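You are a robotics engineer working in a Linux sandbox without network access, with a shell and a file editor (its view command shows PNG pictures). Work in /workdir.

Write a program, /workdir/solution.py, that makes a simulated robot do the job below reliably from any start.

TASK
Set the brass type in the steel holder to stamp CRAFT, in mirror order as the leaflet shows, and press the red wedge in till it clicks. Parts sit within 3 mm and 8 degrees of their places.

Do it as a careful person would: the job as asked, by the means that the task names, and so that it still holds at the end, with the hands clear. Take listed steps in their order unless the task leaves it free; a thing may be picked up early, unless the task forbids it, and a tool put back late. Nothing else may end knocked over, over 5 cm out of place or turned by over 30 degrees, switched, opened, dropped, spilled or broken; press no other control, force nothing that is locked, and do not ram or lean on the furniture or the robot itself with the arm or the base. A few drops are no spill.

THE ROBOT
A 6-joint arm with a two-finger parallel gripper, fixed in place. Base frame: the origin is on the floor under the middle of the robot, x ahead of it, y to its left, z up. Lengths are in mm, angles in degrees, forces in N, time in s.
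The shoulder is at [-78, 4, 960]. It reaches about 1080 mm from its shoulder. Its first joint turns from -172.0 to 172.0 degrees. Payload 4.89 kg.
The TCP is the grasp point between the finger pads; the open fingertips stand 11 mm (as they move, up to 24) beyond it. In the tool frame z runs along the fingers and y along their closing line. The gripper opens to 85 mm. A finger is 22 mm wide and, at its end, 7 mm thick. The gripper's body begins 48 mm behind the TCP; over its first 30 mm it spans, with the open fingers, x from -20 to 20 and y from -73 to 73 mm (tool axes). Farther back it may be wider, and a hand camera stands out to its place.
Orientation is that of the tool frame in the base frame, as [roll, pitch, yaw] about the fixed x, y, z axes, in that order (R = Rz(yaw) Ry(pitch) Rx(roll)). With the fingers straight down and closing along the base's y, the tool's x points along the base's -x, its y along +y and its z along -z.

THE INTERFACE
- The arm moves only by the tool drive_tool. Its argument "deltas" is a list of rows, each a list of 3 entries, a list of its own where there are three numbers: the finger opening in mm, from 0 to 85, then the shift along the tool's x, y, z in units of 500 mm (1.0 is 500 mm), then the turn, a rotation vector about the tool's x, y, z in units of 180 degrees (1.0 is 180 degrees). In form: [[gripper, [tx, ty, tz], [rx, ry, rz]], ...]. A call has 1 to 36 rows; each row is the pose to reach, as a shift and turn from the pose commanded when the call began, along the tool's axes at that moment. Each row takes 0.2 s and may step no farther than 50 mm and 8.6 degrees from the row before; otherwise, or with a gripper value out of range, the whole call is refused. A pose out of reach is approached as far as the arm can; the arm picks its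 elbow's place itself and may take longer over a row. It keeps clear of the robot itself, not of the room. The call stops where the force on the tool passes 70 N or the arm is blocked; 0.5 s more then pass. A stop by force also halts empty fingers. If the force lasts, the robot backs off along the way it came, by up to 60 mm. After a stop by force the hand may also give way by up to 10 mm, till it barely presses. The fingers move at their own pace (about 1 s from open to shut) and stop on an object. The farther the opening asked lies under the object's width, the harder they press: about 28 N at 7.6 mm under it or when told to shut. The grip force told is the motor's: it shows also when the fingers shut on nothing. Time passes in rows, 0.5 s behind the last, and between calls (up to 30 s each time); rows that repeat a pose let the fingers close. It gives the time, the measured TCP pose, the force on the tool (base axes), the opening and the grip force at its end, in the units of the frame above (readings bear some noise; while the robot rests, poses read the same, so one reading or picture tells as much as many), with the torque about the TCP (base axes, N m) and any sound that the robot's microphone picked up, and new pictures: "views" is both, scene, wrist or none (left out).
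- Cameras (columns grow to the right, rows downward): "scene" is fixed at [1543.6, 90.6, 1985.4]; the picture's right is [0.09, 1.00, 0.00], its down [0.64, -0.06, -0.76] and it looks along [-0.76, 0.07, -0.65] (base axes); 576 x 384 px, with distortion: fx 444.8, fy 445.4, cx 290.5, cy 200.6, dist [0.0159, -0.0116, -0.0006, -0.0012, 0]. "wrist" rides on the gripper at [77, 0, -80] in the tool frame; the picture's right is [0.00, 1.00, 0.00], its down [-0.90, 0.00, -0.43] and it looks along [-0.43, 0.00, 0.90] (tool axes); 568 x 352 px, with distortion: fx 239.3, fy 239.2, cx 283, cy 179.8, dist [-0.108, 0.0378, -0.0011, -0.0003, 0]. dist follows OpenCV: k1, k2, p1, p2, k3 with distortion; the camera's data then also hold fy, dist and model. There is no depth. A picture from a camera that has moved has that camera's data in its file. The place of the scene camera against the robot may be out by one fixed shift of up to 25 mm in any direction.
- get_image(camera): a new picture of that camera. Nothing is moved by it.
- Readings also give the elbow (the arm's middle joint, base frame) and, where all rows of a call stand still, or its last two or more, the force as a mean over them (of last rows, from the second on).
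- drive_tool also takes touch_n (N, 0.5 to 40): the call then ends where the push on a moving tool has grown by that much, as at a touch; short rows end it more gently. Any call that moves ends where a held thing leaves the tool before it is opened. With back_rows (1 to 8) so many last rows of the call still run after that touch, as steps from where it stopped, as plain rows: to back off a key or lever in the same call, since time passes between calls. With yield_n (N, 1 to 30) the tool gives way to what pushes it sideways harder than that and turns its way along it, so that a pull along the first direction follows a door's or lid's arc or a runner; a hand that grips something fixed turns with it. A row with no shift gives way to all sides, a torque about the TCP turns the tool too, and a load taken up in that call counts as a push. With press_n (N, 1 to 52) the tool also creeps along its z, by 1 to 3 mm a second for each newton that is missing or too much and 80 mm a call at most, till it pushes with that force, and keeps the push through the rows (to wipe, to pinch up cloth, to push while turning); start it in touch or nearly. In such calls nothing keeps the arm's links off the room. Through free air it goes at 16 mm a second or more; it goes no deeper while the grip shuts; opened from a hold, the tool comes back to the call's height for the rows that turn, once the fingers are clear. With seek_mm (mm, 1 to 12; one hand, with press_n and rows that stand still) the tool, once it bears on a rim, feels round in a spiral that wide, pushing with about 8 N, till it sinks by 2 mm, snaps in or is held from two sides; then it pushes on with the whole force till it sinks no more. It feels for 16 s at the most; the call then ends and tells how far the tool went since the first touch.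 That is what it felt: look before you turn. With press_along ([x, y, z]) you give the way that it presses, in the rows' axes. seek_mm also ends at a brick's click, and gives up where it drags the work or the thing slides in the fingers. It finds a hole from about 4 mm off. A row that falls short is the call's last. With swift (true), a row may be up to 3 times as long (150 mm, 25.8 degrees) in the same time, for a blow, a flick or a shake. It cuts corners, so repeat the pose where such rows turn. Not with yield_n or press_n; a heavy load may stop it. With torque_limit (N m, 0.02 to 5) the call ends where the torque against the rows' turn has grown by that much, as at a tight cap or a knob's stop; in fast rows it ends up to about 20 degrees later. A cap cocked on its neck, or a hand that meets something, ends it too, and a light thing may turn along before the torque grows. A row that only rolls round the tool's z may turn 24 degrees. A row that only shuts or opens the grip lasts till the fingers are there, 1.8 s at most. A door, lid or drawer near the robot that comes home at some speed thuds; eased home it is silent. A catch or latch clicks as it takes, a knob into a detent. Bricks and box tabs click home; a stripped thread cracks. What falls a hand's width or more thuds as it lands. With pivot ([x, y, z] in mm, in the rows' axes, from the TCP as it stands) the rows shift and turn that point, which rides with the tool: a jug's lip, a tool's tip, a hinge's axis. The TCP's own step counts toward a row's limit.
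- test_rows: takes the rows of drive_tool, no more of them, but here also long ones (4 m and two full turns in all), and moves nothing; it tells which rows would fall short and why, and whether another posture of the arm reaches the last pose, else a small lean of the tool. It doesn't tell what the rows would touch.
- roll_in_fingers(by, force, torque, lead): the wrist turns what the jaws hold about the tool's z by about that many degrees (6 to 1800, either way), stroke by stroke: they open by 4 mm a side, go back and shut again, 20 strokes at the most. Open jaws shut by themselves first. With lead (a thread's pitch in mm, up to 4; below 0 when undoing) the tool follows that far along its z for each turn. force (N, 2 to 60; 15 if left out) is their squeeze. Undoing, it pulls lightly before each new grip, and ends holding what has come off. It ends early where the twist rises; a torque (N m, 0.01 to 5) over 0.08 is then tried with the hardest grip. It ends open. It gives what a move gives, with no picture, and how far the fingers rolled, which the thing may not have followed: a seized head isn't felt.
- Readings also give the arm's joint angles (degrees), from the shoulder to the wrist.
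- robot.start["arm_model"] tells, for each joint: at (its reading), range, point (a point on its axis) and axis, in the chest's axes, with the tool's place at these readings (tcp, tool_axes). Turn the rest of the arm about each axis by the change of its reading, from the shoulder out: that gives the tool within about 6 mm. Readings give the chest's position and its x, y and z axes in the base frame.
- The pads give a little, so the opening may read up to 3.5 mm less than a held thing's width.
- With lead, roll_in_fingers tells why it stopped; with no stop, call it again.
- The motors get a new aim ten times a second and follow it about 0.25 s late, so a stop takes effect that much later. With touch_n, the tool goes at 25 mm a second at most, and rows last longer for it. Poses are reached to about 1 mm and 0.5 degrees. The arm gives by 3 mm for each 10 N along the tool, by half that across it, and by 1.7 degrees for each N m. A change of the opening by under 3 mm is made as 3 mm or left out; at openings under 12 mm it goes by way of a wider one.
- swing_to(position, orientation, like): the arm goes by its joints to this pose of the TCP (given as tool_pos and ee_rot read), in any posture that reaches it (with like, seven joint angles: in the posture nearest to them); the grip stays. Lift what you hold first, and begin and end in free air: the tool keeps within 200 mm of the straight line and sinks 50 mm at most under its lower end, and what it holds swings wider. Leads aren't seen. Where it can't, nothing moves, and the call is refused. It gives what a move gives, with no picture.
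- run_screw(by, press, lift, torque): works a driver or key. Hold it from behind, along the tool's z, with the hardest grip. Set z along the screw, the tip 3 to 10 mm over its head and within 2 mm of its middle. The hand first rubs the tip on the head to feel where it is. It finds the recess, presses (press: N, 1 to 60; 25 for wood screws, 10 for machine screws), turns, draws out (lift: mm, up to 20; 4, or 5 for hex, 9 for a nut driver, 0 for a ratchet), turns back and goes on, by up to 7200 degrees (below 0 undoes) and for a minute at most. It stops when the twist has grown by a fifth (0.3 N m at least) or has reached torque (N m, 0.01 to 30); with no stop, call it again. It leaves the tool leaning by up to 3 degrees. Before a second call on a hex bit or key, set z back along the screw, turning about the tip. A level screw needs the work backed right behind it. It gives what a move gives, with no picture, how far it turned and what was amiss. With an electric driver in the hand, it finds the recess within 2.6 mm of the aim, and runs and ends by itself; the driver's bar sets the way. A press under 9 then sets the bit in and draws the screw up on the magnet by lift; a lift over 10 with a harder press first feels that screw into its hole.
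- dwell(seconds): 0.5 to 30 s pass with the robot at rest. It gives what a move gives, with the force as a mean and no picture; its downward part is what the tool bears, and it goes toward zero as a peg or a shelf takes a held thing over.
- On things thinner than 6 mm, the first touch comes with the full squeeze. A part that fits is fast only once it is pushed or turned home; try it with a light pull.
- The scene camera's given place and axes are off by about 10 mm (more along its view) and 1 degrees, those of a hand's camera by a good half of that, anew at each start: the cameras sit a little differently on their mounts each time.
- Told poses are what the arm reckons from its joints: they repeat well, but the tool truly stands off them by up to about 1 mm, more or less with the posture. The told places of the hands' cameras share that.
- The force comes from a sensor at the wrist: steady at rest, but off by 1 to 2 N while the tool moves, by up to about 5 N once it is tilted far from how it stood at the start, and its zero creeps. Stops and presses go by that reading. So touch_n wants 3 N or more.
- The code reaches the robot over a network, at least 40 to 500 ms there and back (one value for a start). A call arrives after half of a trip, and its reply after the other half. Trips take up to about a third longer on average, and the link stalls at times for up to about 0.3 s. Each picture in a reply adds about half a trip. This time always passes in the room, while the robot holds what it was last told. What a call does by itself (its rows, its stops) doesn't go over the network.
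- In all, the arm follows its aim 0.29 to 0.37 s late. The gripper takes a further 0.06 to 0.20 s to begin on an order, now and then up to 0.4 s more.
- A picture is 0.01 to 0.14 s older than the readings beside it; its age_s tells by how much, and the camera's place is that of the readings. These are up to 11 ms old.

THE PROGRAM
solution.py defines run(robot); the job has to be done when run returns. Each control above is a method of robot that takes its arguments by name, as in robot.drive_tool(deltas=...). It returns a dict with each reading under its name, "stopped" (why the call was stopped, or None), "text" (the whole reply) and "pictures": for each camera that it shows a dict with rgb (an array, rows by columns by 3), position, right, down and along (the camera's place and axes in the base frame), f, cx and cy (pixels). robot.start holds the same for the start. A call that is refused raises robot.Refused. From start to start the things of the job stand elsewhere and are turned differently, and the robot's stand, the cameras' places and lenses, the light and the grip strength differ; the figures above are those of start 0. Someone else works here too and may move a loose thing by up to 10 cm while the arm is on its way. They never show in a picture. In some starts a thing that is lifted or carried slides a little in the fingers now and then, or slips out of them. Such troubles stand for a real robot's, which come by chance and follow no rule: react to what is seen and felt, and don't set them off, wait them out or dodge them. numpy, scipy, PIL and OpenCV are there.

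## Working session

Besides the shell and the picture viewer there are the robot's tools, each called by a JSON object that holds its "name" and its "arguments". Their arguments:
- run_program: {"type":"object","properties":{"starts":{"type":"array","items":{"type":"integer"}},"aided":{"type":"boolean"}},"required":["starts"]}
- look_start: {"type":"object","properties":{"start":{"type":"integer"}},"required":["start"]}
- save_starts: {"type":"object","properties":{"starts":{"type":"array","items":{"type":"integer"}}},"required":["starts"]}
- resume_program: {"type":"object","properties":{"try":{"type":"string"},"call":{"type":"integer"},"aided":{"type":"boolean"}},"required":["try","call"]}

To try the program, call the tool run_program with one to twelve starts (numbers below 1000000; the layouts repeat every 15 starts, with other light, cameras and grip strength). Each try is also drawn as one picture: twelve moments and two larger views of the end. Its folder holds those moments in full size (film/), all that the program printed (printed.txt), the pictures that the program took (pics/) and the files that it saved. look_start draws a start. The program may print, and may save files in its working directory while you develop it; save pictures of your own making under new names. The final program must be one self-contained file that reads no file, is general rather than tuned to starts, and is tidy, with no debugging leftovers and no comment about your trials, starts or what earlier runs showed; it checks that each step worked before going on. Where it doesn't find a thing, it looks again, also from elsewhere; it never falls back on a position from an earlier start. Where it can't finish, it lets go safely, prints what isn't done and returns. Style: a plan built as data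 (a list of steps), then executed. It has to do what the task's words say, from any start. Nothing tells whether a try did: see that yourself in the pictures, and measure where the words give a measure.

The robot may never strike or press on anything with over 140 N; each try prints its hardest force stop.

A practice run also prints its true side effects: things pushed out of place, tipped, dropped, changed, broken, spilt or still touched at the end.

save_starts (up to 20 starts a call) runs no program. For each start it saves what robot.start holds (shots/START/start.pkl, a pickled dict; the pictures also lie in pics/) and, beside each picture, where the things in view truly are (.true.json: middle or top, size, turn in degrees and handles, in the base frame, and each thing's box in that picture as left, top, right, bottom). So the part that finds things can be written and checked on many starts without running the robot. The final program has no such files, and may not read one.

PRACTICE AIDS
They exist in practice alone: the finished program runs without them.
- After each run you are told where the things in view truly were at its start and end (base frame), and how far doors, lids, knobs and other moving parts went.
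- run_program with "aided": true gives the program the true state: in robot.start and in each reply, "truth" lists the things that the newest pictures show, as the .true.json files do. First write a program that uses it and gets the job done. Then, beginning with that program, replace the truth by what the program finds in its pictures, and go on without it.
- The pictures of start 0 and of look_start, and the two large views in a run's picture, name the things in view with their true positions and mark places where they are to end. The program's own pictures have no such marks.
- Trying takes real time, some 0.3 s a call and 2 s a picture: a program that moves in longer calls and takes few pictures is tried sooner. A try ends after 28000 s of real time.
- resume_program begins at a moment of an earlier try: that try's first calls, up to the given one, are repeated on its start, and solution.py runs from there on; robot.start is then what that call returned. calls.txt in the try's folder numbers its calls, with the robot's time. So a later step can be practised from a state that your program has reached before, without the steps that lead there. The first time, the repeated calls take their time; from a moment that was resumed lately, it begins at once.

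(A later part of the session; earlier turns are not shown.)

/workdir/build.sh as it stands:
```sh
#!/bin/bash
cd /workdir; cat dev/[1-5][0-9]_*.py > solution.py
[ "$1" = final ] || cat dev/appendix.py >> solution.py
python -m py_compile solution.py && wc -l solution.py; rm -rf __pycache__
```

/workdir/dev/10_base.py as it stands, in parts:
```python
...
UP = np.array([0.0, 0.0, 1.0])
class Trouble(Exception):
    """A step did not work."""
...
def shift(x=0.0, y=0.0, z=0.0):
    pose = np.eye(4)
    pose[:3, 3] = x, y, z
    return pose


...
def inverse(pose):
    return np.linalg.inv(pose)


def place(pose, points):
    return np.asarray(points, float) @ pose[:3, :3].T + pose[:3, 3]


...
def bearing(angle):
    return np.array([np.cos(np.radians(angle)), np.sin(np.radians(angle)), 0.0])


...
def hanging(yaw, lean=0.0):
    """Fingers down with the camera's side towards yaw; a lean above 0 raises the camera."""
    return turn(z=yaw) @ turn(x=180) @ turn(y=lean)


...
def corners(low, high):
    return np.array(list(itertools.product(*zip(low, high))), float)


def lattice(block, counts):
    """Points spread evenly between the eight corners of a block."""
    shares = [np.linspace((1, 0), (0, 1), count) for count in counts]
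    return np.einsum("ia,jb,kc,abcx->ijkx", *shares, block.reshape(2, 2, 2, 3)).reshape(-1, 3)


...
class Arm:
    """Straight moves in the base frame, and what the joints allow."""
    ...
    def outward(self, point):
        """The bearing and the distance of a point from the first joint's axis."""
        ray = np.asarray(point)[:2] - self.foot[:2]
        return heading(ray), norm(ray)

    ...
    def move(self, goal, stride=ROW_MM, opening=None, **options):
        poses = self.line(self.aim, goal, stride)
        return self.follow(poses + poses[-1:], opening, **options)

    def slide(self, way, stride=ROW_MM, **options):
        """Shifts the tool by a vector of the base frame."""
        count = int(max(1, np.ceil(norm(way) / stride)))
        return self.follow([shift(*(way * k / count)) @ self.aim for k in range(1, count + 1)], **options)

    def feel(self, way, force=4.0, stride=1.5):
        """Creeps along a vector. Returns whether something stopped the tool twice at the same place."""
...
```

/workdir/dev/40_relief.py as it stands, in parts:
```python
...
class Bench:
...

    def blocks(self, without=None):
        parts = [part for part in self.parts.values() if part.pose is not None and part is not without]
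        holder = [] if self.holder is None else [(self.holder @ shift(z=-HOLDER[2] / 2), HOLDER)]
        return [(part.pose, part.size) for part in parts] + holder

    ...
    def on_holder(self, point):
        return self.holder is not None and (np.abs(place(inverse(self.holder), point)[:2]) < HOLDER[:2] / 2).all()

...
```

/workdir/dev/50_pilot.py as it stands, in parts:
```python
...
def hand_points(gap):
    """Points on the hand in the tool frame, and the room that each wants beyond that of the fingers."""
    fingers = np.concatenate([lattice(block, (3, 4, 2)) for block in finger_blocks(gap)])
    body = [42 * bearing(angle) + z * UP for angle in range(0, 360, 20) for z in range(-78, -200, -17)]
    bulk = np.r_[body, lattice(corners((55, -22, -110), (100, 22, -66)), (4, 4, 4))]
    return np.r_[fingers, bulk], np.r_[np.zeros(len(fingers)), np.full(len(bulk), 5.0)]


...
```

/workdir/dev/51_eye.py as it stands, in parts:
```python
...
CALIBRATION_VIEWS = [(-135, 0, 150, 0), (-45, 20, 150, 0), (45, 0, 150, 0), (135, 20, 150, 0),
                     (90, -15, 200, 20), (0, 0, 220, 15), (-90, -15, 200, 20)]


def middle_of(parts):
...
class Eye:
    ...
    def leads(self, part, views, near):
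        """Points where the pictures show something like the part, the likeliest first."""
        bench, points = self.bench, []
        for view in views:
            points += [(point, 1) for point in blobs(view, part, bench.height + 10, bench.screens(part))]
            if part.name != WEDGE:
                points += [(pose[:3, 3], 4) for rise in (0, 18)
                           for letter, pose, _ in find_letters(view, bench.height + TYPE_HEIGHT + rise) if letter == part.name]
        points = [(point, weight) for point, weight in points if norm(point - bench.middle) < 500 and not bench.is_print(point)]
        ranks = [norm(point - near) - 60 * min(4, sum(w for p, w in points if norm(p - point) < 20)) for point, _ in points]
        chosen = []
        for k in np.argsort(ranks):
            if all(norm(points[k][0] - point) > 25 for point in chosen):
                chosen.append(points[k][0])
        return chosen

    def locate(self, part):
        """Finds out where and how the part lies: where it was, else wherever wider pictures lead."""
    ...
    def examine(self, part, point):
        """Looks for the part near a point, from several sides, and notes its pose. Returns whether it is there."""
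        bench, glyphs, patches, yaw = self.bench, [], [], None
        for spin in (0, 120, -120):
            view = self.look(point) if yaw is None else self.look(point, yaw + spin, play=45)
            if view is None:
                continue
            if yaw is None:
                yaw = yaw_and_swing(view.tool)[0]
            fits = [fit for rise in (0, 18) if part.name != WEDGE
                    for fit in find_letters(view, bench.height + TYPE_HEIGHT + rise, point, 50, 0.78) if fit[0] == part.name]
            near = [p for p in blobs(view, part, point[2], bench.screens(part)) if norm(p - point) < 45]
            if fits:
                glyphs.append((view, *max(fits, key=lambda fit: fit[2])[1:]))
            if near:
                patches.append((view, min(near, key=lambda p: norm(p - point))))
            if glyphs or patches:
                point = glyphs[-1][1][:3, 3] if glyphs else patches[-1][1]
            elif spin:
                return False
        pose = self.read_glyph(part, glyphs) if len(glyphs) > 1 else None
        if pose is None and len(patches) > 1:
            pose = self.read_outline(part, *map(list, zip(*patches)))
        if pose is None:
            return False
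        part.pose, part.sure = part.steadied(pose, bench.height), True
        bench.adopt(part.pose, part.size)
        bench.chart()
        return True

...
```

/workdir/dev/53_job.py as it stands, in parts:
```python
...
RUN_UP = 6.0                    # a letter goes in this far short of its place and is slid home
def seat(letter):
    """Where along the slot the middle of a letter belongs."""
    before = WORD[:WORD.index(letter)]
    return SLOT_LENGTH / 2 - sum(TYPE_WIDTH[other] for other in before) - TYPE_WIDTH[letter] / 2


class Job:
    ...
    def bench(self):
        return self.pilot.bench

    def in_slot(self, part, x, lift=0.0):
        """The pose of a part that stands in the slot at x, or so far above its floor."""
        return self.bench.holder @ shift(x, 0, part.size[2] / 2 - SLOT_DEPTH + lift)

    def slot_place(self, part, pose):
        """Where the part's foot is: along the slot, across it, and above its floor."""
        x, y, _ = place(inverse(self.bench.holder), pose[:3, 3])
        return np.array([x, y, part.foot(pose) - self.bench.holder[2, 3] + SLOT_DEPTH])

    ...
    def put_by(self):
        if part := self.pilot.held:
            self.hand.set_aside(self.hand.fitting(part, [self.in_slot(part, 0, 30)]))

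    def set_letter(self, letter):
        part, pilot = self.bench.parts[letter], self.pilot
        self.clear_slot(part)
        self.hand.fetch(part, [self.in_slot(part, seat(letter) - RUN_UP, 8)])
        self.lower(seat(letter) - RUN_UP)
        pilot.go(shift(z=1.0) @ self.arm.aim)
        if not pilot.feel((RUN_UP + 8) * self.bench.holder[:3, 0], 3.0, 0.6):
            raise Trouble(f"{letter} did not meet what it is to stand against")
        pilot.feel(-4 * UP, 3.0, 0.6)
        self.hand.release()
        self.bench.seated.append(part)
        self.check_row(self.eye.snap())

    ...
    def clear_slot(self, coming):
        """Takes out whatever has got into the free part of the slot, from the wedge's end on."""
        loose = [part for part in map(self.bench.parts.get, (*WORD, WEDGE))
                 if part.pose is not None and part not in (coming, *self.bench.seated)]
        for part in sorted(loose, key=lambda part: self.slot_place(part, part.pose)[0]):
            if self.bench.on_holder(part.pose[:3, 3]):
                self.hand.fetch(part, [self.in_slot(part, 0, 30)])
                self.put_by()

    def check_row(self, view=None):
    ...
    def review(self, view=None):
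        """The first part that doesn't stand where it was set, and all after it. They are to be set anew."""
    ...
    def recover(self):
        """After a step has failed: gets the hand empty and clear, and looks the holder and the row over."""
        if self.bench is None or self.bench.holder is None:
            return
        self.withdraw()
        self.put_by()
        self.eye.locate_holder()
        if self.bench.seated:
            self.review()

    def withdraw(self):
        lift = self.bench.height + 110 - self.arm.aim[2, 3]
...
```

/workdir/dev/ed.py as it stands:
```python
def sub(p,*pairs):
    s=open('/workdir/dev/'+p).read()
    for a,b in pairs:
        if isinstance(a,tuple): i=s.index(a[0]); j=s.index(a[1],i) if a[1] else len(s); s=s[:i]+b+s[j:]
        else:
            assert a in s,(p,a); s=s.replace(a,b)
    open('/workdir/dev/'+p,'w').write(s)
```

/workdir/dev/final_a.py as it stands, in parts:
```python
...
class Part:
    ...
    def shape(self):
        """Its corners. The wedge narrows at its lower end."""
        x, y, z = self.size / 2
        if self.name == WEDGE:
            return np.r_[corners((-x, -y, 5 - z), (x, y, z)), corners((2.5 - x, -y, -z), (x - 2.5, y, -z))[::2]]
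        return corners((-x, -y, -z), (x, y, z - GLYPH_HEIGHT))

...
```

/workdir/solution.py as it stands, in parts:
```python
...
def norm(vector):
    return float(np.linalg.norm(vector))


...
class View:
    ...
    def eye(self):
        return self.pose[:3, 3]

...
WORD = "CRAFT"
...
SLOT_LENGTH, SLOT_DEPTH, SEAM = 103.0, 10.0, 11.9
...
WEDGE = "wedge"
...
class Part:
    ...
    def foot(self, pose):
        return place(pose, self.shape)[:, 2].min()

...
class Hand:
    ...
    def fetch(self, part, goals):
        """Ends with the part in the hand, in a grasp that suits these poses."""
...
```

View /tmp/a.png

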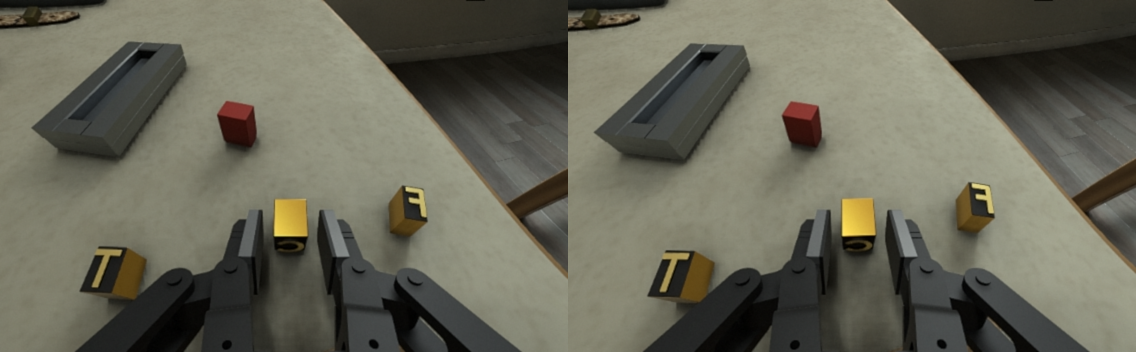

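```bash
cd /workdir && cat dev/10_base.py > solution.py && cat >> solution.py <<'E'

def run(robot):
    arm=Arm(robot); np.set_printoptions(suppress=True,precision=1)
    top=np.array([336.,688.,763.2])
    az=arm.outward(top)[0]
    arm.move(shift(*(top+250*UP))@hanging(az),opening=30)
    for side,lean,yaw,zs in (('-x',72,az,(-70,-90,-110,-130,-150)),('+x',-62,az+180,(-70,-90,-110,-130))):
        arm.move(shift(*(top+250*UP))@hanging(yaw))
        h=hanging(yaw,lean)
        arm.move(shift(*(top+250*UP))@h)
        for z in zs:
            x=-50 if lean>0 else 100
            pose=shift(*(top-place(h,[x,0,z])))@h
            arm.move(shift(z=35)@pose)
            t=arm.feel(-70*UP,3.0,1.5)
            c=place(inverse(arm.pose),top+np.array([-10*bearing(az),10*bearing(az)]))
            print(side,z,t,c.tolist() and c.round(0).tolist(),'tcp z %.0f'%arm.pose[2,3],arm.reply['wrist_torque'])
            arm.slide(50*UP)
        arm.move(shift(*(top+250*UP))@h)
E
n=$(grep -n "RAISED Trouble(.stopped" runs/024_start111/dev.log | head -1 | cut -d: -f1); sed -n "$((n-8)),$((n+1))p" runs/024_start111/dev.log | cut -c1-230
```

```text
 376.1         look [263.  703.4 751. ] 157.67 -18 125 0 15 -> v55 
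 379.5         look [263.  703.4 751. ] -111.24 -18 125 0 15 -> v56 
 382.9         look [263.  703.4 751. ] -22.33 -18 125 0 15 -> v57 
 382.9         guess_pose -> [[264.2 703.5 750.5] yaw 66.1 tilt 3.1] 
 382.9       examine C [294.  695.7 750.9] -> True [[263.7 703.7 750.3] yaw -113.9 tilt 90.0]TRUE [264.0, 704.0, 751.0] yaw -115.0 tilt 90
 382.9     locate C -> None 
 382.9     transfer -> (30.74, G([[ 5. 18. -0.] yaw 0.0 tilt 90.0] w23 c0.0 dn0)) 
 390.1       refit C v58  q 0.012 (array([0.2, 0. , 0. ]), array([ 0. , -1.3, -0. ])) [[263.6 703.5 750.3] yaw -115.2 tilt 90.0] TRUE [264.0, 704.0, 751.0] yaw -115.0 tilt 90
 394.7     pick C G([[ 5. 18. -0.] yaw 0.0 tilt 90.0] w23 c0.0 dn0) RAISED Trouble("stopped in row 2: the force on the tool changed by as much as was asked; the commanded pose now lies on the row's line, as far along as the t
 394.7   fetch RAISED Trouble("stopped in row 2: the force on the tool changed by as much as was asked; the commanded pose now lies on the row's line, as far along as the t
```

{"name": "run_program", "arguments": {"starts": [0], "aided": true}}

```text
start 0: the program ran to its end; ended at 99 s after 43 calls; force stops 0; side effects: pressed on mending bench with the arm or base; picture: runs/025_start0/film.png
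truly, at the start (base frame, mm): type holder middle [551.0, 744.0, 752.0], turned -71.0 degrees; letter c type middle [367.0, 589.0, 752.0], turned -153.0 degrees; letter r type middle [268.0, 589.0, 752.0], turned -178.0 degrees; letter a type middle [336.0, 688.0, 752.0], turned 26.0 degrees; letter f type middle [448.0, 625.0, 752.0], turned -33.0 degrees; letter t type middle [373.0, 852.0, 752.0], turned 147.0 degrees; locking wedge middle [393.0, 784.0, 748.0], turned 153.0 degrees; letter e type middle [222.0, 715.0, 762.0], turned 0.0 degrees
truly, at the end (base frame, mm): type holder middle [551.0, 744.0, 752.0], turned -71.0 degrees; letter c type middle [367.0, 589.0, 752.0], turned -153.0 degrees; letter r type middle [259.0, 624.0, 752.0], turned -158.0 degrees; letter a type middle [336.0, 688.0, 752.0], turned 25.0 degrees; letter f type middle [448.0, 625.0, 752.0], turned -33.0 degrees; letter t type middle [372.0, 851.0, 752.0], turned 148.0 degrees; locking wedge middle [393.0, 784.0, 748.0], turned 153.0 degrees; letter e type middle [222.0, 716.0, 762.0], turned 0.0 degrees; type board middle [245.0, 742.0, 747.0], turned 0.0 degrees; letter g type middle [222.0, 766.0, 762.0], turned -180.0 degrees; letter j type middle [268.0, 816.0, 762.0], turned 0.0 degrees; leaflet middle [476.0, 1014.0, 873.0], turned 7.0 degrees
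-x -70 False [[-95.0, -2.0, -67.0], [-89.0, -2.0, -48.0]] tcp z 833 [0.17, -0.28, -0.36]
-x -90 False [[-102.0, -2.0, -86.0], [-96.0, -2.0, -67.0]] tcp z 835 [0.21, -0.3, -0.36]
-x -110 False [[-107.0, -2.0, -103.0], [-101.0, -2.0, -84.0]] tcp z 834 [0.15, -0.29, -0.4]
-x -130 False [[-102.0, -5.0, -118.0], [-96.0, -5.0, -99.0]] tcp z 826 [0.16, -0.27, -0.35]
-x -150 False [[-123.0, -6.0, -132.0], [-117.0, -6.0, -113.0]] tcp z 841 [0.18, -0.27, -0.33]
+x -70 True [[89.0, -0.0, -87.0], [79.0, -0.0, -69.0]] tcp z 800 [0.13, -0.27, -0.24]
+x -90 True [[97.0, -0.0, -103.0], [87.0, -0.0, -85.0]] tcp z 800 [-0.01, -0.24, -0.34]
+x -110 True [[104.0, 1.0, -119.0], [95.0, 1.0, -101.0]] tcp z 798 [-0.15, -0.17, -0.33]
+x -130 True [[98.0, 1.0, -143.0], [88.0, 1.0, -125.0]] tcp z 782 [0.12, -0.28, -0.29]
```

```bash
cd /workdir && ./build.sh >/dev/null; python - <<'E'
import cv2,glob,numpy as np
f=sorted(glob.glob('/workdir/runs/025_start0/film/*.png')); print([x.split('/')[-1] for x in f],cv2.imread(f[0]).shape)
ims=[cv2.imread(f[k]) for k in (2,4,7,10)]
h,w=ims[0].shape[:2]
cv2.imwrite('/tmp/a.png',np.hstack([cv2.resize(i[int(.12*h):int(.55*h),int(.52*w):int(.84*w)],(368,330),interpolation=cv2.INTER_CUBIC) for i in ims]))
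E
```

```text
['00_0s.png', '01_8s.png', '02_18s.png', '03_24s.png', '04_36s.png', '05_44s.png', '06_57s.png', '07_62s.png', '08_75s.png', '09_81s.png', '10_94s.png', '11_99s.png'] (400, 640, 3)
```

View /tmp/a.png

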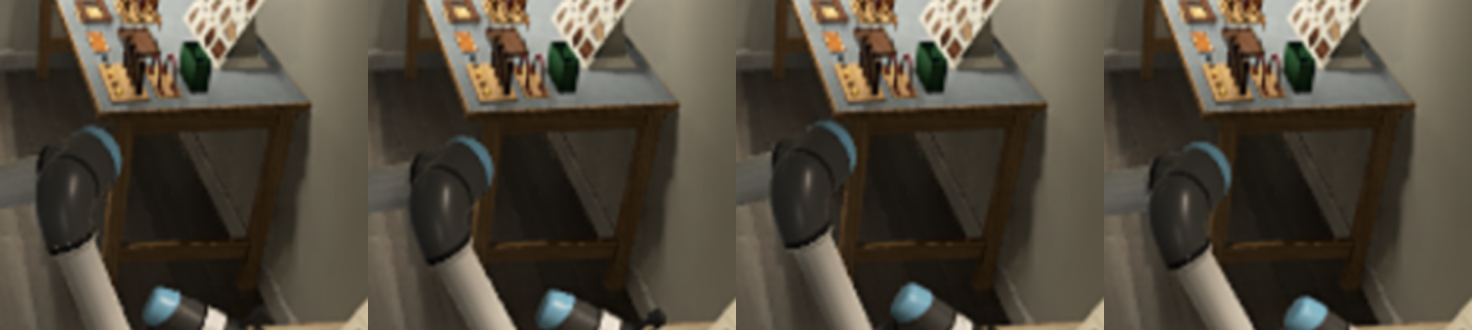

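```bash
cd /workdir && python - <<'E'
import cv2,glob,numpy as np
f=sorted(glob.glob('/workdir/runs/025_start0/film/*.png'))
ims=[cv2.imread(f[k]) for k in (2,4,7,10)]
cv2.imwrite('/tmp/a.png',np.hstack([cv2.resize(i[140:290,345:495],(360,360),interpolation=cv2.INTER_CUBIC) for i in ims]))
E
```

```text
(no output)
```

View /tmp/a.png

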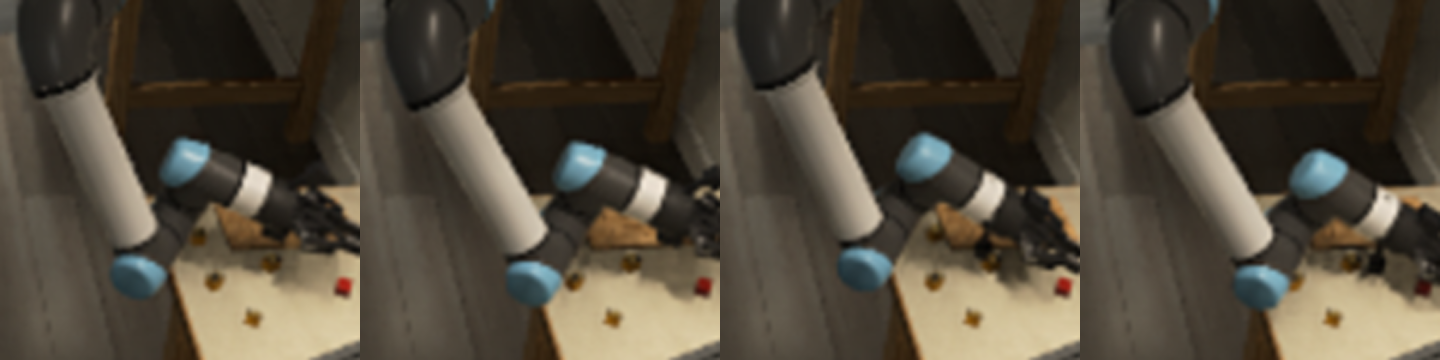

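```bash
cd /workdir && python - <<'E'
exec(open('dev/ed.py').read())
sub('50_pilot.py',('''    body = [42 * bearing(angle) + z * UP for angle in range(0, 360, 20) for z in range(-78, -200, -17)]
    bulk = np.r_[body, lattice(corners((55, -22, -110), (100, 22, -66)), (4, 4, 4))]
''','''    body = [min(-0.54 * z, 52) * bearing(angle) + z * UP for angle in range(0, 360, 20) for z in range(-78, -200, -17)]
    bulk = np.r_[body, lattice(corners((55, -22, -120), (100, 22, -66)), (4, 4, 4))]
'''))
sub('53_job.py',('''        if not pilot.feel((RUN_UP + 8) * self.bench.holder[:3, 0], 3.0, 0.6):
            raise Trouble(f"{letter} did not meet what it is to stand against")
''','''        for force in (3.0, 5.5):    # rubbing on the slot's side can pass for the first touch
            short = seat(letter) - self.slot_place(part, pilot.load)[0]
            if short > 2.5 and not pilot.feel((short + 7) * self.bench.holder[:3, 0], force, 0.6):
                raise Trouble(f"{letter} did not meet what it is to stand against")
'''))
E
./build.sh; grep -h "feel.*3.00 0.60 -> True" runs/024*/dev.log | grep -v "\[ *-0. *-0. " | sed 's/.*slot \[//' | awk '{printf "%s ",$1} END{print ""}' | fold -w 200
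```

```text
1908 solution.py
45.1 -41.8 43.1 26. 5.6 -11.3 -26. 44.3 -42. 43.4 26.9 6.7 -10.8 -25.3 42.7 -44.7 43. 24.5 6.3 -10.4 -26.4 42.5 -44.3 42.7 23.4 5.2 -11.9 -26.7 42.6 -45. 42.5 -46.2 41.6 19. 19.6 24.8 -0.2 4.8 -13.3 -
27.1 44.4 -42.8 43.2 24.7 4.8 -13.2 -28.1 42.6 -44.4 43.8 25.9 5.8 -11.1 -25.4 41.4 -45.4 44.3 25.2 4.3 -11.8 -26.1 41.7 -44.9 42.4 23.9 4.4 -12.6 -25.7 41.2 -45.7 44.8 26.4 4.6 -12.8 -25.1 
```

```bash
cd /workdir && sed -i 's/if short > 2.5 and/if short > 2 and/' dev/53_job.py && ./build.sh && cat dev/inject.py >> solution.py && cat dev/faults.json | cut -c1-600
```

```text
1908 solution.py
{"1":[["drop","R",-10,0,45,0],["drop","wedge",10,0,60,0]],
 "3":[["drop","A",-15,8,50,25],["slide","wedge",9]],
 "4":[["board","C",10,10,75,20],["holder","F",-40,1,45]],
 "9":[["drop","probe",-20,6,50,0,30],["drop","T",25,0,60,0]],
 "6":[["board","probe",-10,20,80,0],["drop","F",-10,0,45,0,80]],
 "11":[["drop","C",-30,0,45,35],["holder","wedge",0,-1,25]]}
```

{"name": "run_program", "arguments": {"starts": [121,122,124,126,127,128,129,131,132,138], "aided": true}}

```text
start 121: the program ran to its end; ended at 1001 s after 481 calls; force stops 0; side effects: none; picture: runs/026_start121/film.png
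truly, at the start (base frame, mm): type holder middle [268.0, 764.0, 752.0], turned 5.0 degrees; letter c type middle [152.0, 883.0, 752.0], turned 84.0 degrees; letter r type middle [218.0, 903.0, 752.0], turned -148.0 degrees; letter a type middle [197.0, 618.0, 752.0], turned 144.0 degrees; letter f type middle [69.0, 568.0, 752.0], turned -31.0 degrees; letter t type middle [242.0, 667.0, 752.0], turned 176.0 degrees; locking wedge middle [366.0, 656.0, 748.0], turned -142.0 degrees; letter e type middle [72.0, 715.0, 762.0], turned 0.0 degrees; letter g type middle [72.0, 765.0, 762.0], turned -180.0 degrees; type board middle [95.0, 740.0, 747.0], turned 0.0 degrees; letter j type middle [118.0, 815.0, 762.0], turned 0.0 degrees
truly, at the end (base frame, mm): type holder middle [269.0, 764.0, 752.0], turned 5.0 degrees; letter c type middle [312.0, 767.0, 766.0], turned 5.0 degrees; letter r type middle [293.0, 766.0, 766.0], turned 5.0 degrees; letter a type middle [274.0, 764.0, 766.0], turned 5.0 degrees; letter f type middle [257.0, 763.0, 766.0], turned 5.0 degrees; letter t type middle [243.0, 761.0, 766.0], turned 5.0 degrees; locking wedge middle [225.0, 760.0, 769.0], turned -176.0 degrees; letter j type middle [118.0, 815.0, 762.0], turned 0.0 degrees; type board middle [95.0, 740.0, 747.0], turned 0.0 degrees; letter g type middle [72.0, 765.0, 762.0], turned -180.0 degrees; letter e type middle [72.0, 715.0, 762.0], turned 0.0 degrees; leaflet middle [239.0, 1049.0, 873.0], turned 0.0 degrees; cracked strap middle [594.0, 964.0, 746.0], turned 8.0 degrees
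Could not set R: injected drop.
Could not put the wedge in: injected drop.
CRAFT is set and the wedge has clicked.

start 122: the program ran to its end; ended at 827 s after 392 calls; force stops 0; side effects: none; picture: runs/026_start122/film.png
truly, at the start (base frame, mm): type holder middle [792.0, -264.0, 752.0], turned -178.0 degrees; letter c type middle [832.0, -66.0, 752.0], turned 157.0 degrees; letter r type middle [909.0, -259.0, 752.0], turned 72.0 degrees; letter a type middle [905.0, -392.0, 752.0], turned -123.0 degrees; letter f type middle [977.0, -85.0, 752.0], turned 14.0 degrees; letter t type middle [666.0, -236.0, 752.0], turned 142.0 degrees; locking wedge middle [875.0, -341.0, 748.0], turned 11.0 degrees; letter e type middle [815.0, -122.0, 762.0], turned -90.0 degrees; type board middle [840.0, -145.0, 747.0], turned -90.0 degrees; letter g type middle [865.0, -122.0, 762.0], turned 90.0 degrees; letter j type middle [915.0, -168.0, 762.0], turned -90.0 degrees
truly, at the end (base frame, mm): type holder middle [792.0, -264.0, 752.0], turned -178.0 degrees; letter c type middle [749.0, -266.0, 766.0], turned -178.0 degrees; letter r type middle [767.0, -265.0, 766.0], turned -178.0 degrees; letter a type middle [787.0, -264.0, 766.0], turned -178.0 degrees; letter f type middle [804.0, -264.0, 766.0], turned -178.0 degrees; letter t type middle [818.0, -263.0, 766.0], turned -179.0 degrees; locking wedge middle [835.0, -263.0, 769.0], turned -178.0 degrees; type board middle [840.0, -145.0, 747.0], turned -90.0 degrees; letter j type middle [915.0, -168.0, 762.0], turned -90.0 degrees; letter e type middle [815.0, -122.0, 762.0], turned -90.0 degrees; letter g type middle [865.0, -122.0, 762.0], turned 90.0 degrees; leaflet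 middle [1070.0, -327.0, 873.0], turned -90.0 degrees
CRAFT is set and the wedge has clicked.

start 124: the program ran to its end; ended at 1560 s after 832 calls; force stops 0; side effects: none; picture: runs/026_start124/film.png
truly, at the start (base frame, mm): type holder middle [367.0, 844.0, 752.0], turned 102.0 degrees; letter c type middle [468.0, 811.0, 752.0], turned -126.0 degrees; letter r type middle [188.0, 635.0, 752.0], turned -126.0 degrees; letter a type middle [332.0, 741.0, 752.0], turned 28.0 degrees; letter f type middle [371.0, 636.0, 752.0], turned -153.0 degrees; letter t type middle [275.0, 804.0, 752.0], turned 97.0 degrees; locking wedge middle [400.0, 706.0, 748.0], turned -90.0 degrees; letter e type middle [172.0, 765.0, 762.0], turned 0.0 degrees; type board middle [195.0, 790.0, 747.0], turned 0.0 degrees; letter g type middle [172.0, 815.0, 762.0], turned -180.0 degrees
truly, at the end (base frame, mm): type holder middle [392.0, 855.0, 752.0], turned 125.0 degrees; letter c type middle [367.0, 889.0, 766.0], turned 125.0 degrees; letter r type middle [378.0, 875.0, 766.0], turned 125.0 degrees; letter a type middle [390.0, 859.0, 766.0], turned 125.0 degrees; letter f type middle [399.0, 845.0, 766.0], turned 125.0 degrees; letter t type middle [408.0, 833.0, 766.0], turned 125.0 degrees; locking wedge middle [417.0, 819.0, 769.0], turned 125.0 degrees; letter j type middle [218.0, 865.0, 762.0], turned 0.0 degrees; leaflet middle [390.0, 1053.0, 873.0], turned -5.0 degrees; type board middle [195.0, 790.0, 747.0], turned 0.0 degrees; letter g type middle [172.0, 815.0, 762.0], turned 180.0 degrees; letter e type middle [173.0, 766.0, 762.0], turned 1.0 degrees; cracked strap middle [694.0, 1014.0, 746.0], turned 8.0 degrees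; scrap tray middle [800.0, 1010.0, 752.0], turned 0.0 degrees
Could not feel which end of the slot takes the wedge: wedge slipped out of the fingers.
Could not stand the wedge aside: wedge slipped out of the fingers.
Could not set C: C slipped out of the fingers.
Could not set C: injected drop.
Could not set C: C slipped out of the fingers.
Could not set C: C slipped out of the fingers.
Could not set R: R slipped out of the fingers.
Could not set A: A slipped out of the fingers.
CRAFT is set and the wedge has clicked.

start 126: the program ran to its end; ended at 976 s after 496 calls; force stops 0; side effects: none; picture: runs/026_start126/film.png
truly, at the start (base frame, mm): type holder middle [385.0, 774.0, 752.0], turned -169.0 degrees; letter c type middle [269.0, 710.0, 752.0], turned -73.0 degrees; letter r type middle [357.0, 666.0, 752.0], turned -132.0 degrees; letter a type middle [139.0, 868.0, 752.0], turned -10.0 degrees; letter f type middle [405.0, 691.0, 752.0], turned 94.0 degrees; letter t type middle [304.0, 615.0, 752.0], turned -165.0 degrees; locking wedge middle [541.0, 694.0, 748.0], turned 63.0 degrees; letter e type middle [172.0, 715.0, 762.0], turned 0.0 degrees; letter g type middle [172.0, 765.0, 762.0], turned -180.0 degrees; type board middle [195.0, 740.0, 747.0], turned 0.0 degrees; letter j type middle [218.0, 815.0, 762.0], turned 0.0 degrees
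truly, at the end (base frame, mm): type holder middle [384.0, 774.0, 752.0], turned -169.0 degrees; letter c type middle [342.0, 765.0, 766.0], turned -169.0 degrees; letter r type middle [360.0, 769.0, 766.0], turned -169.0 degrees; letter a type middle [379.0, 773.0, 766.0], turned -169.0 degrees; letter f type middle [396.0, 776.0, 766.0], turned -169.0 degrees; letter t type middle [410.0, 779.0, 766.0], turned -169.0 degrees; locking wedge middle [427.0, 782.0, 769.0], turned -169.0 degrees; leaflet middle [385.0, 1003.0, 873.0], turned -5.0 degrees; type board middle [195.0, 740.0, 747.0], turned 0.0 degrees; cracked strap middle [694.0, 964.0, 746.0], turned 8.0 degrees; scrap tray middle [800.0, 960.0, 752.0], turned 0.0 degrees
Could not feel which end of the slot takes the wedge: injected drop.
Could not set F: injected drop.
CRAFT is set and the wedge has clicked.

start 127: the program ran to its end; ended at 745 s after 411 calls; force stops 0; side effects: none; picture: runs/026_start127/film.png
truly, at the start (base frame, mm): type holder middle [896.0, -369.0, 752.0], turned 66.0 degrees; letter c type middle [709.0, -249.0, 752.0], turned -143.0 degrees; letter r type middle [818.0, -14.0, 752.0], turned -151.0 degrees; letter a type middle [964.0, -121.0, 752.0], turned 102.0 degrees; letter f type middle [714.0, -201.0, 752.0], turned 154.0 degrees; letter t type middle [879.0, -204.0, 752.0], turned 166.0 degrees; locking wedge middle [817.0, -193.0, 748.0], turned -8.0 degrees
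truly, at the end (base frame, mm): type holder middle [896.0, -368.0, 752.0], turned 67.0 degrees; letter c type middle [914.0, -329.0, 766.0], turned 67.0 degrees; letter r type middle [906.0, -346.0, 766.0], turned 67.0 degrees; letter a type middle [898.0, -364.0, 766.0], turned 67.0 degrees; letter f type middle [892.0, -379.0, 766.0], turned 67.0 degrees; letter t type middle [886.0, -393.0, 766.0], turned 67.0 degrees; locking wedge middle [879.0, -408.0, 769.0], turned 67.0 degrees; leaflet middle [1144.0, -274.0, 873.0], turned -87.0 degrees; cracked strap middle [1064.0, -594.0, 746.0], turned -82.0 degrees; type board middle [840.0, -95.0, 747.0], turned -90.0 degrees; letter e type middle [815.0, -72.0, 762.0], turned -90.0 degrees; scrap tray middle [1060.0, -700.0, 752.0], turned -90.0 degrees
CRAFT is set and the wedge has clicked.

start 128: the program ran to its end; ended at 644 s after 339 calls; force stops 0; side effects: none; picture: runs/026_start128/film.png
truly, at the start (base frame, mm): type holder middle [876.0, -365.0, 752.0], turned -121.0 degrees; letter c type middle [918.0, -244.0, 752.0], turned -34.0 degrees; letter r type middle [673.0, -84.0, 752.0], turned 92.0 degrees; letter a type middle [692.0, -142.0, 752.0], turned -93.0 degrees; letter f type middle [777.0, -333.0, 752.0], turned -74.0 degrees; letter t type middle [667.0, -265.0, 752.0], turned -117.0 degrees; locking wedge middle [834.0, -235.0, 748.0], turned -63.0 degrees
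truly, at the end (base frame, mm): type holder middle [876.0, -365.0, 752.0], turned -121.0 degrees; letter c type middle [854.0, -402.0, 766.0], turned -121.0 degrees; letter r type middle [864.0, -386.0, 766.0], turned -121.0 degrees; letter a type middle [874.0, -369.0, 766.0], turned -121.0 degrees; letter f type middle [882.0, -355.0, 766.0], turned -121.0 degrees; letter t type middle [890.0, -343.0, 766.0], turned -121.0 degrees; locking wedge middle [899.0, -328.0, 769.0], turned -121.0 degrees; leaflet middle [1117.0, -257.0, 873.0], turned -105.0 degrees; letter j type middle [915.0, -118.0, 762.0], turned -90.0 degrees; type board middle [840.0, -95.0, 747.0], turned -90.0 degrees; letter g type middle [865.0, -72.0, 762.0], turned 90.0 degrees; letter e type middle [815.0, -72.0, 762.0], turned -90.0 degrees; cracked strap middle [1064.0, -594.0, 746.0], turned -82.0 degrees
CRAFT is set and the wedge has clicked.

start 129: the program ran to its end; ended at 2858 s after 1386 calls; force stops 0; side effects: none; picture: runs/026_start129/film.png
truly, at the start (base frame, mm): type holder middle [875.0, -337.0, 752.0], turned -91.0 degrees; letter c type middle [851.0, -233.0, 752.0], turned -92.0 degrees; letter r type middle [703.0, -81.0, 752.0], turned -72.0 degrees; letter a type middle [791.0, -411.0, 752.0], turned -177.0 degrees; letter f type middle [684.0, -269.0, 752.0], turned 28.0 degrees; letter t type middle [787.0, -272.0, 752.0], turned 39.0 degrees; locking wedge middle [703.0, -187.0, 748.0], turned -2.0 degrees
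truly, at the end (base frame, mm): type holder middle [875.0, -338.0, 752.0], turned -91.0 degrees; letter c type middle [874.0, -381.0, 766.0], turned -91.0 degrees; letter r type middle [874.0, -363.0, 766.0], turned -91.0 degrees; letter a type middle [875.0, -343.0, 766.0], turned -91.0 degrees; letter f type middle [875.0, -326.0, 766.0], turned -91.0 degrees; letter t type middle [874.0, -334.0, 789.0], turned -91.0 degrees; locking wedge middle [763.0, -344.0, 755.0], turned 60.0 degrees; letter j type middle [915.0, -118.0, 762.0], turned -90.0 degrees; leaflet middle [1103.0, -247.0, 873.0], turned -92.0 degrees; type board middle [840.0, -95.0, 747.0], turned -90.0 degrees; letter g type middle [865.0, -72.0, 762.0], turned 90.0 degrees; letter e type middle [815.0, -72.0, 762.0], turned -90.0 degrees; cracked strap middle [1064.0, -594.0, 746.0], turned -82.0 degrees; scrap tray middle [1060.0, -700.0, 752.0], turned -90.0 degrees
Could not feel which end of the slot takes the wedge: injected drop.
Could not set T: injected drop.
Could not set A: F is not to be seen.
Could not set A: F is not to be seen.
Could not set A: F is not to be seen.
Could not set A: F is not to be seen.
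Could not set A: F is not to be seen.
Could not set A: F is not to be seen.
Could not set A: F is not to be seen.
Could not set A: F is not to be seen.
Could not set A: F is not to be seen.
Could not set A: F is not to be seen.
Could not set A: F is not to be seen.
Could not set A: F is not to be seen.
Could not set A: F is not to be seen.
Could not set A: F is not to be seen.
Could not set A: F is not to be seen.
Could not set A: F is not to be seen.
Could not set A: F is not to be seen.
Could not set A: F is not to be seen.
Could not set A: F is not to be seen.
Could not set A: F is not to be seen.
Could not set A: F is not to be seen.
Could not set A: F is not to be seen.
Could not set A: F is not to be seen.
Could not set A: F is not to be seen.
Could not set A: F is not to be seen.
Could not set A: F is not to be seen.
Could not set A: F is not to be seen.
Could not set A: F is not to be seen.
Not done: set A; set F; set T; put the wedge in; press the wedge till it clicks; look the work over.

start 131: the program ran to its end; ended at 1291 s after 657 calls; force stops 0; side effects: none; picture: runs/026_start131/film.png
truly, at the start (base frame, mm): type holder middle [419.0, 825.0, 752.0], turned -11.0 degrees; letter c type middle [432.0, 897.0, 752.0], turned 120.0 degrees; letter r type middle [422.0, 635.0, 752.0], turned -176.0 degrees; letter a type middle [218.0, 912.0, 752.0], turned 71.0 degrees; letter f type middle [367.0, 737.0, 752.0], turned -129.0 degrees; letter t type middle [355.0, 667.0, 752.0], turned -93.0 degrees; locking wedge middle [460.0, 715.0, 748.0], turned -139.0 degrees
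truly, at the end (base frame, mm): type holder middle [422.0, 844.0, 752.0], turned -11.0 degrees; letter c type middle [464.0, 836.0, 766.0], turned -11.0 degrees; letter r type middle [446.0, 840.0, 766.0], turned -11.0 degrees; letter a type middle [427.0, 843.0, 766.0], turned -11.0 degrees; letter f type middle [410.0, 847.0, 766.0], turned -11.0 degrees; letter t type middle [396.0, 849.0, 766.0], turned -11.0 degrees; locking wedge middle [379.0, 853.0, 769.0], turned 170.0 degrees; letter j type middle [257.0, 867.0, 762.0], turned -4.0 degrees; type board middle [230.0, 793.0, 747.0], turned -4.0 degrees; letter g type middle [208.0, 820.0, 762.0], turned 176.0 degrees; letter e type middle [205.0, 770.0, 762.0], turned -4.0 degrees; leaflet middle [444.0, 1066.0, 873.0], turned -5.0 degrees; cracked strap middle [744.0, 1014.0, 746.0], turned 8.0 degrees
Could not set C: injected drop.
Could not set C: C slipped out of the fingers.
Could not set R: R slipped out of the fingers.
Could not put the wedge in: wedge slipped out of the fingers.
CRAFT is set and the wedge has clicked.

start 132: the program ran to its end; ended at 1143 s after 590 calls; force stops 0; side effects: none; picture: runs/026_start132/film.png
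truly, at the start (base frame, mm): type holder middle [835.0, -408.0, 752.0], turned 2.0 degrees; letter c type middle [700.0, -366.0, 752.0], turned 75.0 degrees; letter r type middle [795.0, -297.0, 752.0], turned 69.0 degrees; letter a type middle [695.0, -112.0, 752.0], turned -157.0 degrees; letter f type middle [802.0, -251.0, 752.0], turned -20.0 degrees; letter t type middle [846.0, -342.0, 752.0], turned -57.0 degrees; locking wedge middle [952.0, -343.0, 748.0], turned 129.0 degrees
truly, at the end (base frame, mm): type holder middle [836.0, -407.0, 752.0], turned 2.0 degrees; letter c type middle [879.0, -406.0, 766.0], turned 2.0 degrees; letter r type middle [860.0, -406.0, 766.0], turned 2.0 degrees; letter a type middle [841.0, -408.0, 766.0], turned 2.0 degrees; letter f type middle [824.0, -408.0, 766.0], turned 2.0 degrees; letter t type middle [809.0, -409.0, 766.0], turned 2.0 degrees; locking wedge middle [792.0, -409.0, 769.0], turned -178.0 degrees; letter j type middle [915.0, -168.0, 762.0], turned -90.0 degrees; type board middle [840.0, -145.0, 747.0], turned -90.0 degrees; leaflet middle [1106.0, -330.0, 873.0], turned -92.0 degrees; cracked strap middle [1064.0, -644.0, 746.0], turned -82.0 degrees; scrap tray middle [1060.0, -750.0, 752.0], turned -90.0 degrees
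Could not feel which end of the slot takes the wedge: wedge slipped out of the fingers.
Could not feel which end of the slot takes the wedge: wedge slipped out of the fingers.
Could not feel which end of the slot takes the wedge: wedge slipped out of the fingers.
Could not stand the wedge aside: wedge slipped out of the fingers.
CRAFT is set and the wedge has clicked.

start 138: the program ran to its end; ended at 1234 s after 653 calls; force stops 0; side effects: none; picture: runs/026_start138/film.png
truly, at the start (base frame, mm): type holder middle [348.0, 737.0, 752.0], turned 128.0 degrees; letter c type middle [186.0, 566.0, 752.0], turned -47.0 degrees; letter r type middle [233.0, 597.0, 752.0], turned 7.0 degrees; letter a type middle [482.0, 758.0, 752.0], turned 64.0 degrees; letter f type middle [414.0, 609.0, 752.0], turned 60.0 degrees; letter t type middle [499.0, 673.0, 752.0], turned 131.0 degrees; locking wedge middle [312.0, 610.0, 748.0], turned 54.0 degrees; letter e type middle [172.0, 715.0, 762.0], turned 0.0 degrees
truly, at the end (base frame, mm): type holder middle [348.0, 737.0, 752.0], turned 128.0 degrees; letter c type middle [321.0, 771.0, 766.0], turned 128.0 degrees; letter r type middle [333.0, 757.0, 766.0], turned 128.0 degrees; letter a type middle [345.0, 741.0, 766.0], turned 128.0 degrees; letter f type middle [355.0, 728.0, 766.0], turned 128.0 degrees; letter t type middle [364.0, 716.0, 766.0], turned 128.0 degrees; locking wedge middle [375.0, 703.0, 769.0], turned 129.0 degrees; type board middle [195.0, 740.0, 747.0], turned 0.0 degrees; letter e type middle [172.0, 715.0, 762.0], turned 0.0 degrees; letter g type middle [172.0, 765.0, 762.0], turned -180.0 degrees; leaflet middle [401.0, 980.0, 873.0], turned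 -1.0 degrees; cracked strap middle [694.0, 964.0, 746.0], turned 8.0 degrees
Could not set A: injected drop.
Could not set A: A slipped out of the fingers.
Could not put the wedge in: wedge does not go into the slot.
CRAFT is set and the wedge has clicked.
```

```bash
cd /workdir && cat dev/inject.py | head -60; grep -n "injected" runs/026_start129/dev.log | head -3; awk '/set_letter T RAISED/{c=1} c' runs/026_start129/dev.log | grep -v look | head -24 | cut -c1-190
```

```text
# ---- practice-only fault injection
import json as _js
_LAY={268:1,419:11,835:12,792:2,348:3,367:4,385:6,876:8,875:9,410:10,270:14,551:0,862:5,896:7}
_FAULTS=[]
_run2=run
def run(robot):
    t=[t for t in robot.start.get('truth',[]) if t['name']=='type holder']
    lay=_LAY.get(int(t[0]['centre'][0]),13) if t else -1
    _FAULTS[:]=_js.load(open('/workdir/dev/faults.json')).get(str(lay),[])
    _run2(robot)
def _take(*key):
    for f in _FAULTS:
        if f[:len(key)]==list(key): _FAULTS.remove(f); _log('INJECT',f); return f
_lower=Job.lower
def _l(self,x,*a):
    p=self.pilot; part=p.held; tag=part.name if self.bench.seated or part.name!=WEDGE else 'probe'
    f=_take('drop',tag)
    if f:   # dx, dy, height above the slot's floor, tilt
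        p.travel(p.raised(self.in_slot(part,x)@p.grasp.pose,45))
        goal=self.bench.holder@shift(x+f[2],f[3],f[4])@turn(y=f[5],z=f[6] if len(f)>6 else 0)@p.grasp.pose
        p.go(p.arm.within_reach(goal,12)); self.arm.grip(45); self.arm.grip(45)
        part.pose,part.sure,p.held=part.resting(p.load,self.bench.height),False,None
        raise Trouble('injected drop')
    f=_take('board',tag)
    if f:
        c=np.array(_T['type board']['centre'])+[f[2],f[3],f[4]]
        pose=shift(*c)@hanging(self.arm.outward(c)[0]+150,f[5])
        p.travel(shift(z=40)@pose); p.go(pose); self.arm.grip(45); self.arm.grip(45)
        part.pose,part.sure,p.held=part.resting(p.load,self.bench.height),False,None
        raise Trouble('injected drop')
    _lower(self,x,*a)
Job.lower=_l
_fetch=Hand.fetch
def _f(self,part,goals):
    p=self.pilot; b=self.bench
    f=_take('holder',part.name) if b.seated else None
    if f:   # push the holder sideways near one end with the shut fingers
        at=b.holder@shift(f[2],f[3]*45,8)@hanging(0)
        if not p.arm.reaches(at): at=at@turn(z=180)
        p.travel(shift(z=60)@at,0); p.go(at); p.arm.slide(-f[3]*f[4]*b.holder[:3,1],3); p.rise(60)
    f=_take('slide',part.name) if b.seated else None
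    if f:   # drag the last letter back
        last=b.seated[-1]; g=setting_grasps(last)[0]; at=last.pose@g.pose
        p.travel(shift(z=50)@at,34); p.go(at); self.arm.grip(0); self.arm.slide(-f[2]*b.holder[:3,0],2); self.arm.grip(34); p.rise(50)
    _fetch(self,part,goals)
Hand.fetch=_f
55: 210.7 find_catch  RAISED Trouble('injected drop')
197: 579.6 set_letter T RAISED Trouble('injected drop')
 579.6 set_letter T RAISED Trouble('injected drop')
 579.6 recover  ...
 580.4   put_by  ...
 593.0     fit_holder -> ([[ 874.1 -338.1  764.1] yaw -91.2 tilt 0.0], 0.90) TRUE [875.0, -338.0, 752.0] yaw -91.0 tilt 0
 593.0   locate_holder -> None 
 600.2   fit_holder -> ([[ 874.1 -338.1  764.1] yaw -91.2 tilt 0.0], 0.86) TRUE [875.0, -338.0, 752.0] yaw -91.0 tilt 0
 600.2   refit C v85  q 0.988 (array([-0.4, -0.4,  0. ]), array([0. , 0. , 0.2])) [[ 872.8 -380.4  765.6] yaw -90.9 tilt 0.0] TRUE [874.0, -381.0, 766.0] yaw -91.0 tilt 0
 600.2   refit R v85  q 0.979 (array([-0.1, -0.2,  0. ]), array([ 0. ,  0. , -0.4])) [[ 873.3 -362.5  765.6] yaw -91.6 tilt 0.0] TRUE [874.0, -363.0, 766.0] yaw -91.0 tilt 0
 600.2   refit A v85  q 0.696 None None TRUE [875.0, -343.0, 766.0] yaw -91.0 tilt 0
 600.2   refit F v85  q 0.412 None None TRUE [875.0, -326.0, 766.0] yaw -91.0 tilt 0
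 601.5   fit_holder -> ([[ 874.  -338.1  764.1] yaw -91.2 tilt 0.0], 0.79) TRUE [875.0, -338.0, 752.0] yaw -91.0 tilt 0
 601.5   refit C v86  q 0.986 (array([-0.1, -0.4,  0. ]), array([0. , 0. , 0.1])) [[ 872.7 -380.7  765.6] yaw -91.0 tilt 0.0] TRUE [874.0, -381.0, 766.0] yaw -91.0 tilt 0
 601.5   refit R v86  q 0.981 (array([ 0.2, -0.2,  0. ]), array([ 0. ,  0. , -0.6])) [[ 873.3 -362.7  765.6] yaw -91.8 tilt 0.0] TRUE [874.0, -363.0, 766.0] yaw -91.0 tilt 0
 601.5   refit A v86  q 0.703 None None TRUE [875.0, -343.0, 766.0] yaw -91.0 tilt 0
 601.5   refit F v86  q 0.385 None None TRUE [875.0, -326.0, 766.0] yaw -91.0 tilt 0
 602.7   fit_holder -> ([[ 874.2 -338.1  764.1] yaw -91.2 tilt 0.0], 0.81) TRUE [875.0, -338.0, 752.0] yaw -91.0 tilt 0
 602.7   refit C v87  q 0.979 (array([-0.4, -0.4,  0. ]), array([0. , 0. , 0.1])) [[ 872.9 -380.5  765.6] yaw -91.1 tilt 0.0] TRUE [874.0, -381.0, 766.0] yaw -91.0 tilt 0
 602.7   refit R v87  q 0.973 (array([-0.1, -0.2,  0. ]), array([ 0. ,  0. , -0.1])) [[ 873.4 -362.4  765.6] yaw -91.3 tilt 0.0] TRUE [874.0, -363.0, 766.0] yaw -91.0 tilt 0
 602.7   refit A v87  q 0.715 None None TRUE [875.0, -343.0, 766.0] yaw -91.0 tilt 0
 602.7   refit F v87  q 0.359 None None TRUE [875.0, -326.0, 766.0] yaw -91.0 tilt 0
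 602.7 set_letter A ...
 612.0       examine F [ 874.3 -326.3  765.6] -> False [[ 874.3 -326.3  765.6] yaw -91.6 tilt 0.0]TRUE [875.0, -326.0, 766.0] yaw -91.0 tilt 0
 626.1       leads F (v90, v91) [ 874.3 -326.3  765.6] -> () 
 653.9       leads F (v92, v93, v94, v95..) [ 874.3 -326.3  765.6] -> () 
```

```bash
cd /workdir && python - <<'E'
exec(open('dev/ed.py').read())
sub('53_job.py',('''        loose = [part for part in map(self.bench.parts.get, (*WORD, WEDGE))
                 if part.pose is not None and part not in (coming, *self.bench.seated)]
        for part in sorted(loose, key=lambda part: self.slot_place(part, part.pose)[0]):
            if self.bench.on_holder(part.pose[:3, 3]):
                self.hand.fetch(part, [self.in_slot(part, 0, 30)])
                self.put_by()
''','''        for part in sorted(self.bench.loose(), key=lambda part: self.slot_place(part, part.pose)[0]):
            if part is not coming and self.bench.on_holder(part.pose[:3, 3]):
                self.take_off(part)

    def uncover_row(self):
        """Takes away a dropped part that has come to lie on the holder, where it may hide the letters."""
        for part in sorted(self.bench.loose(), key=lambda part: part.foot(part.pose)):
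            if not part.sure and norm((part.pose - self.bench.holder)[:2, 3]) < 100:
                self.eye.locate(part)
                if self.slot_place(part, part.pose)[2] > SLOT_DEPTH / 2:
                    self.take_off(part)

    def take_off(self, part):
        self.hand.fetch(part, [self.in_slot(part, 0, 30)])
        self.put_by()
'''),('''        if self.bench.seated:
            self.review()
''','''        if self.bench.seated:
            self.uncover_row()
            self.review()
'''))
sub('40_relief.py',('''    def blocks(self, without=None):
''','''    def loose(self):
        """The parts that have been seen and are still to be set."""
        return [part for part in map(self.parts.get, (*WORD, WEDGE)) if part.pose is not None and part not in self.seated]

    def blocks(self, without=None):
'''))
sub('51_eye.py',("for rise in (0, 18)\n","for rise in PERCHES\n"),("for rise in (0, 18) if","for rise in PERCHES if"),
('''(-90, -15, 200, 20)]
''','''(-90, -15, 200, 20)]
PERCHES = (0, 18, 36)   # a dropped letter may stand on the bench, on the holder or on the row
'''))
import json
json.dump({"1":[["drop","T",25,0,60,0]],
 "3":[["drop","A",28,2,58,0,90]],
 "4":[["drop","wedge",40,0,62,0]],
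 "9":[["drop","T",25,0,60,0]],
 "6":[["drop","F",30,6,58,30]],
 "11":[["drop","F",25,-10,58,0,30],["drop","wedge",30,0,62,40]]},open('dev/faults.json','w'))
E
./build.sh && cat dev/inject.py >> solution.py
```

```text
1923 solution.py
```

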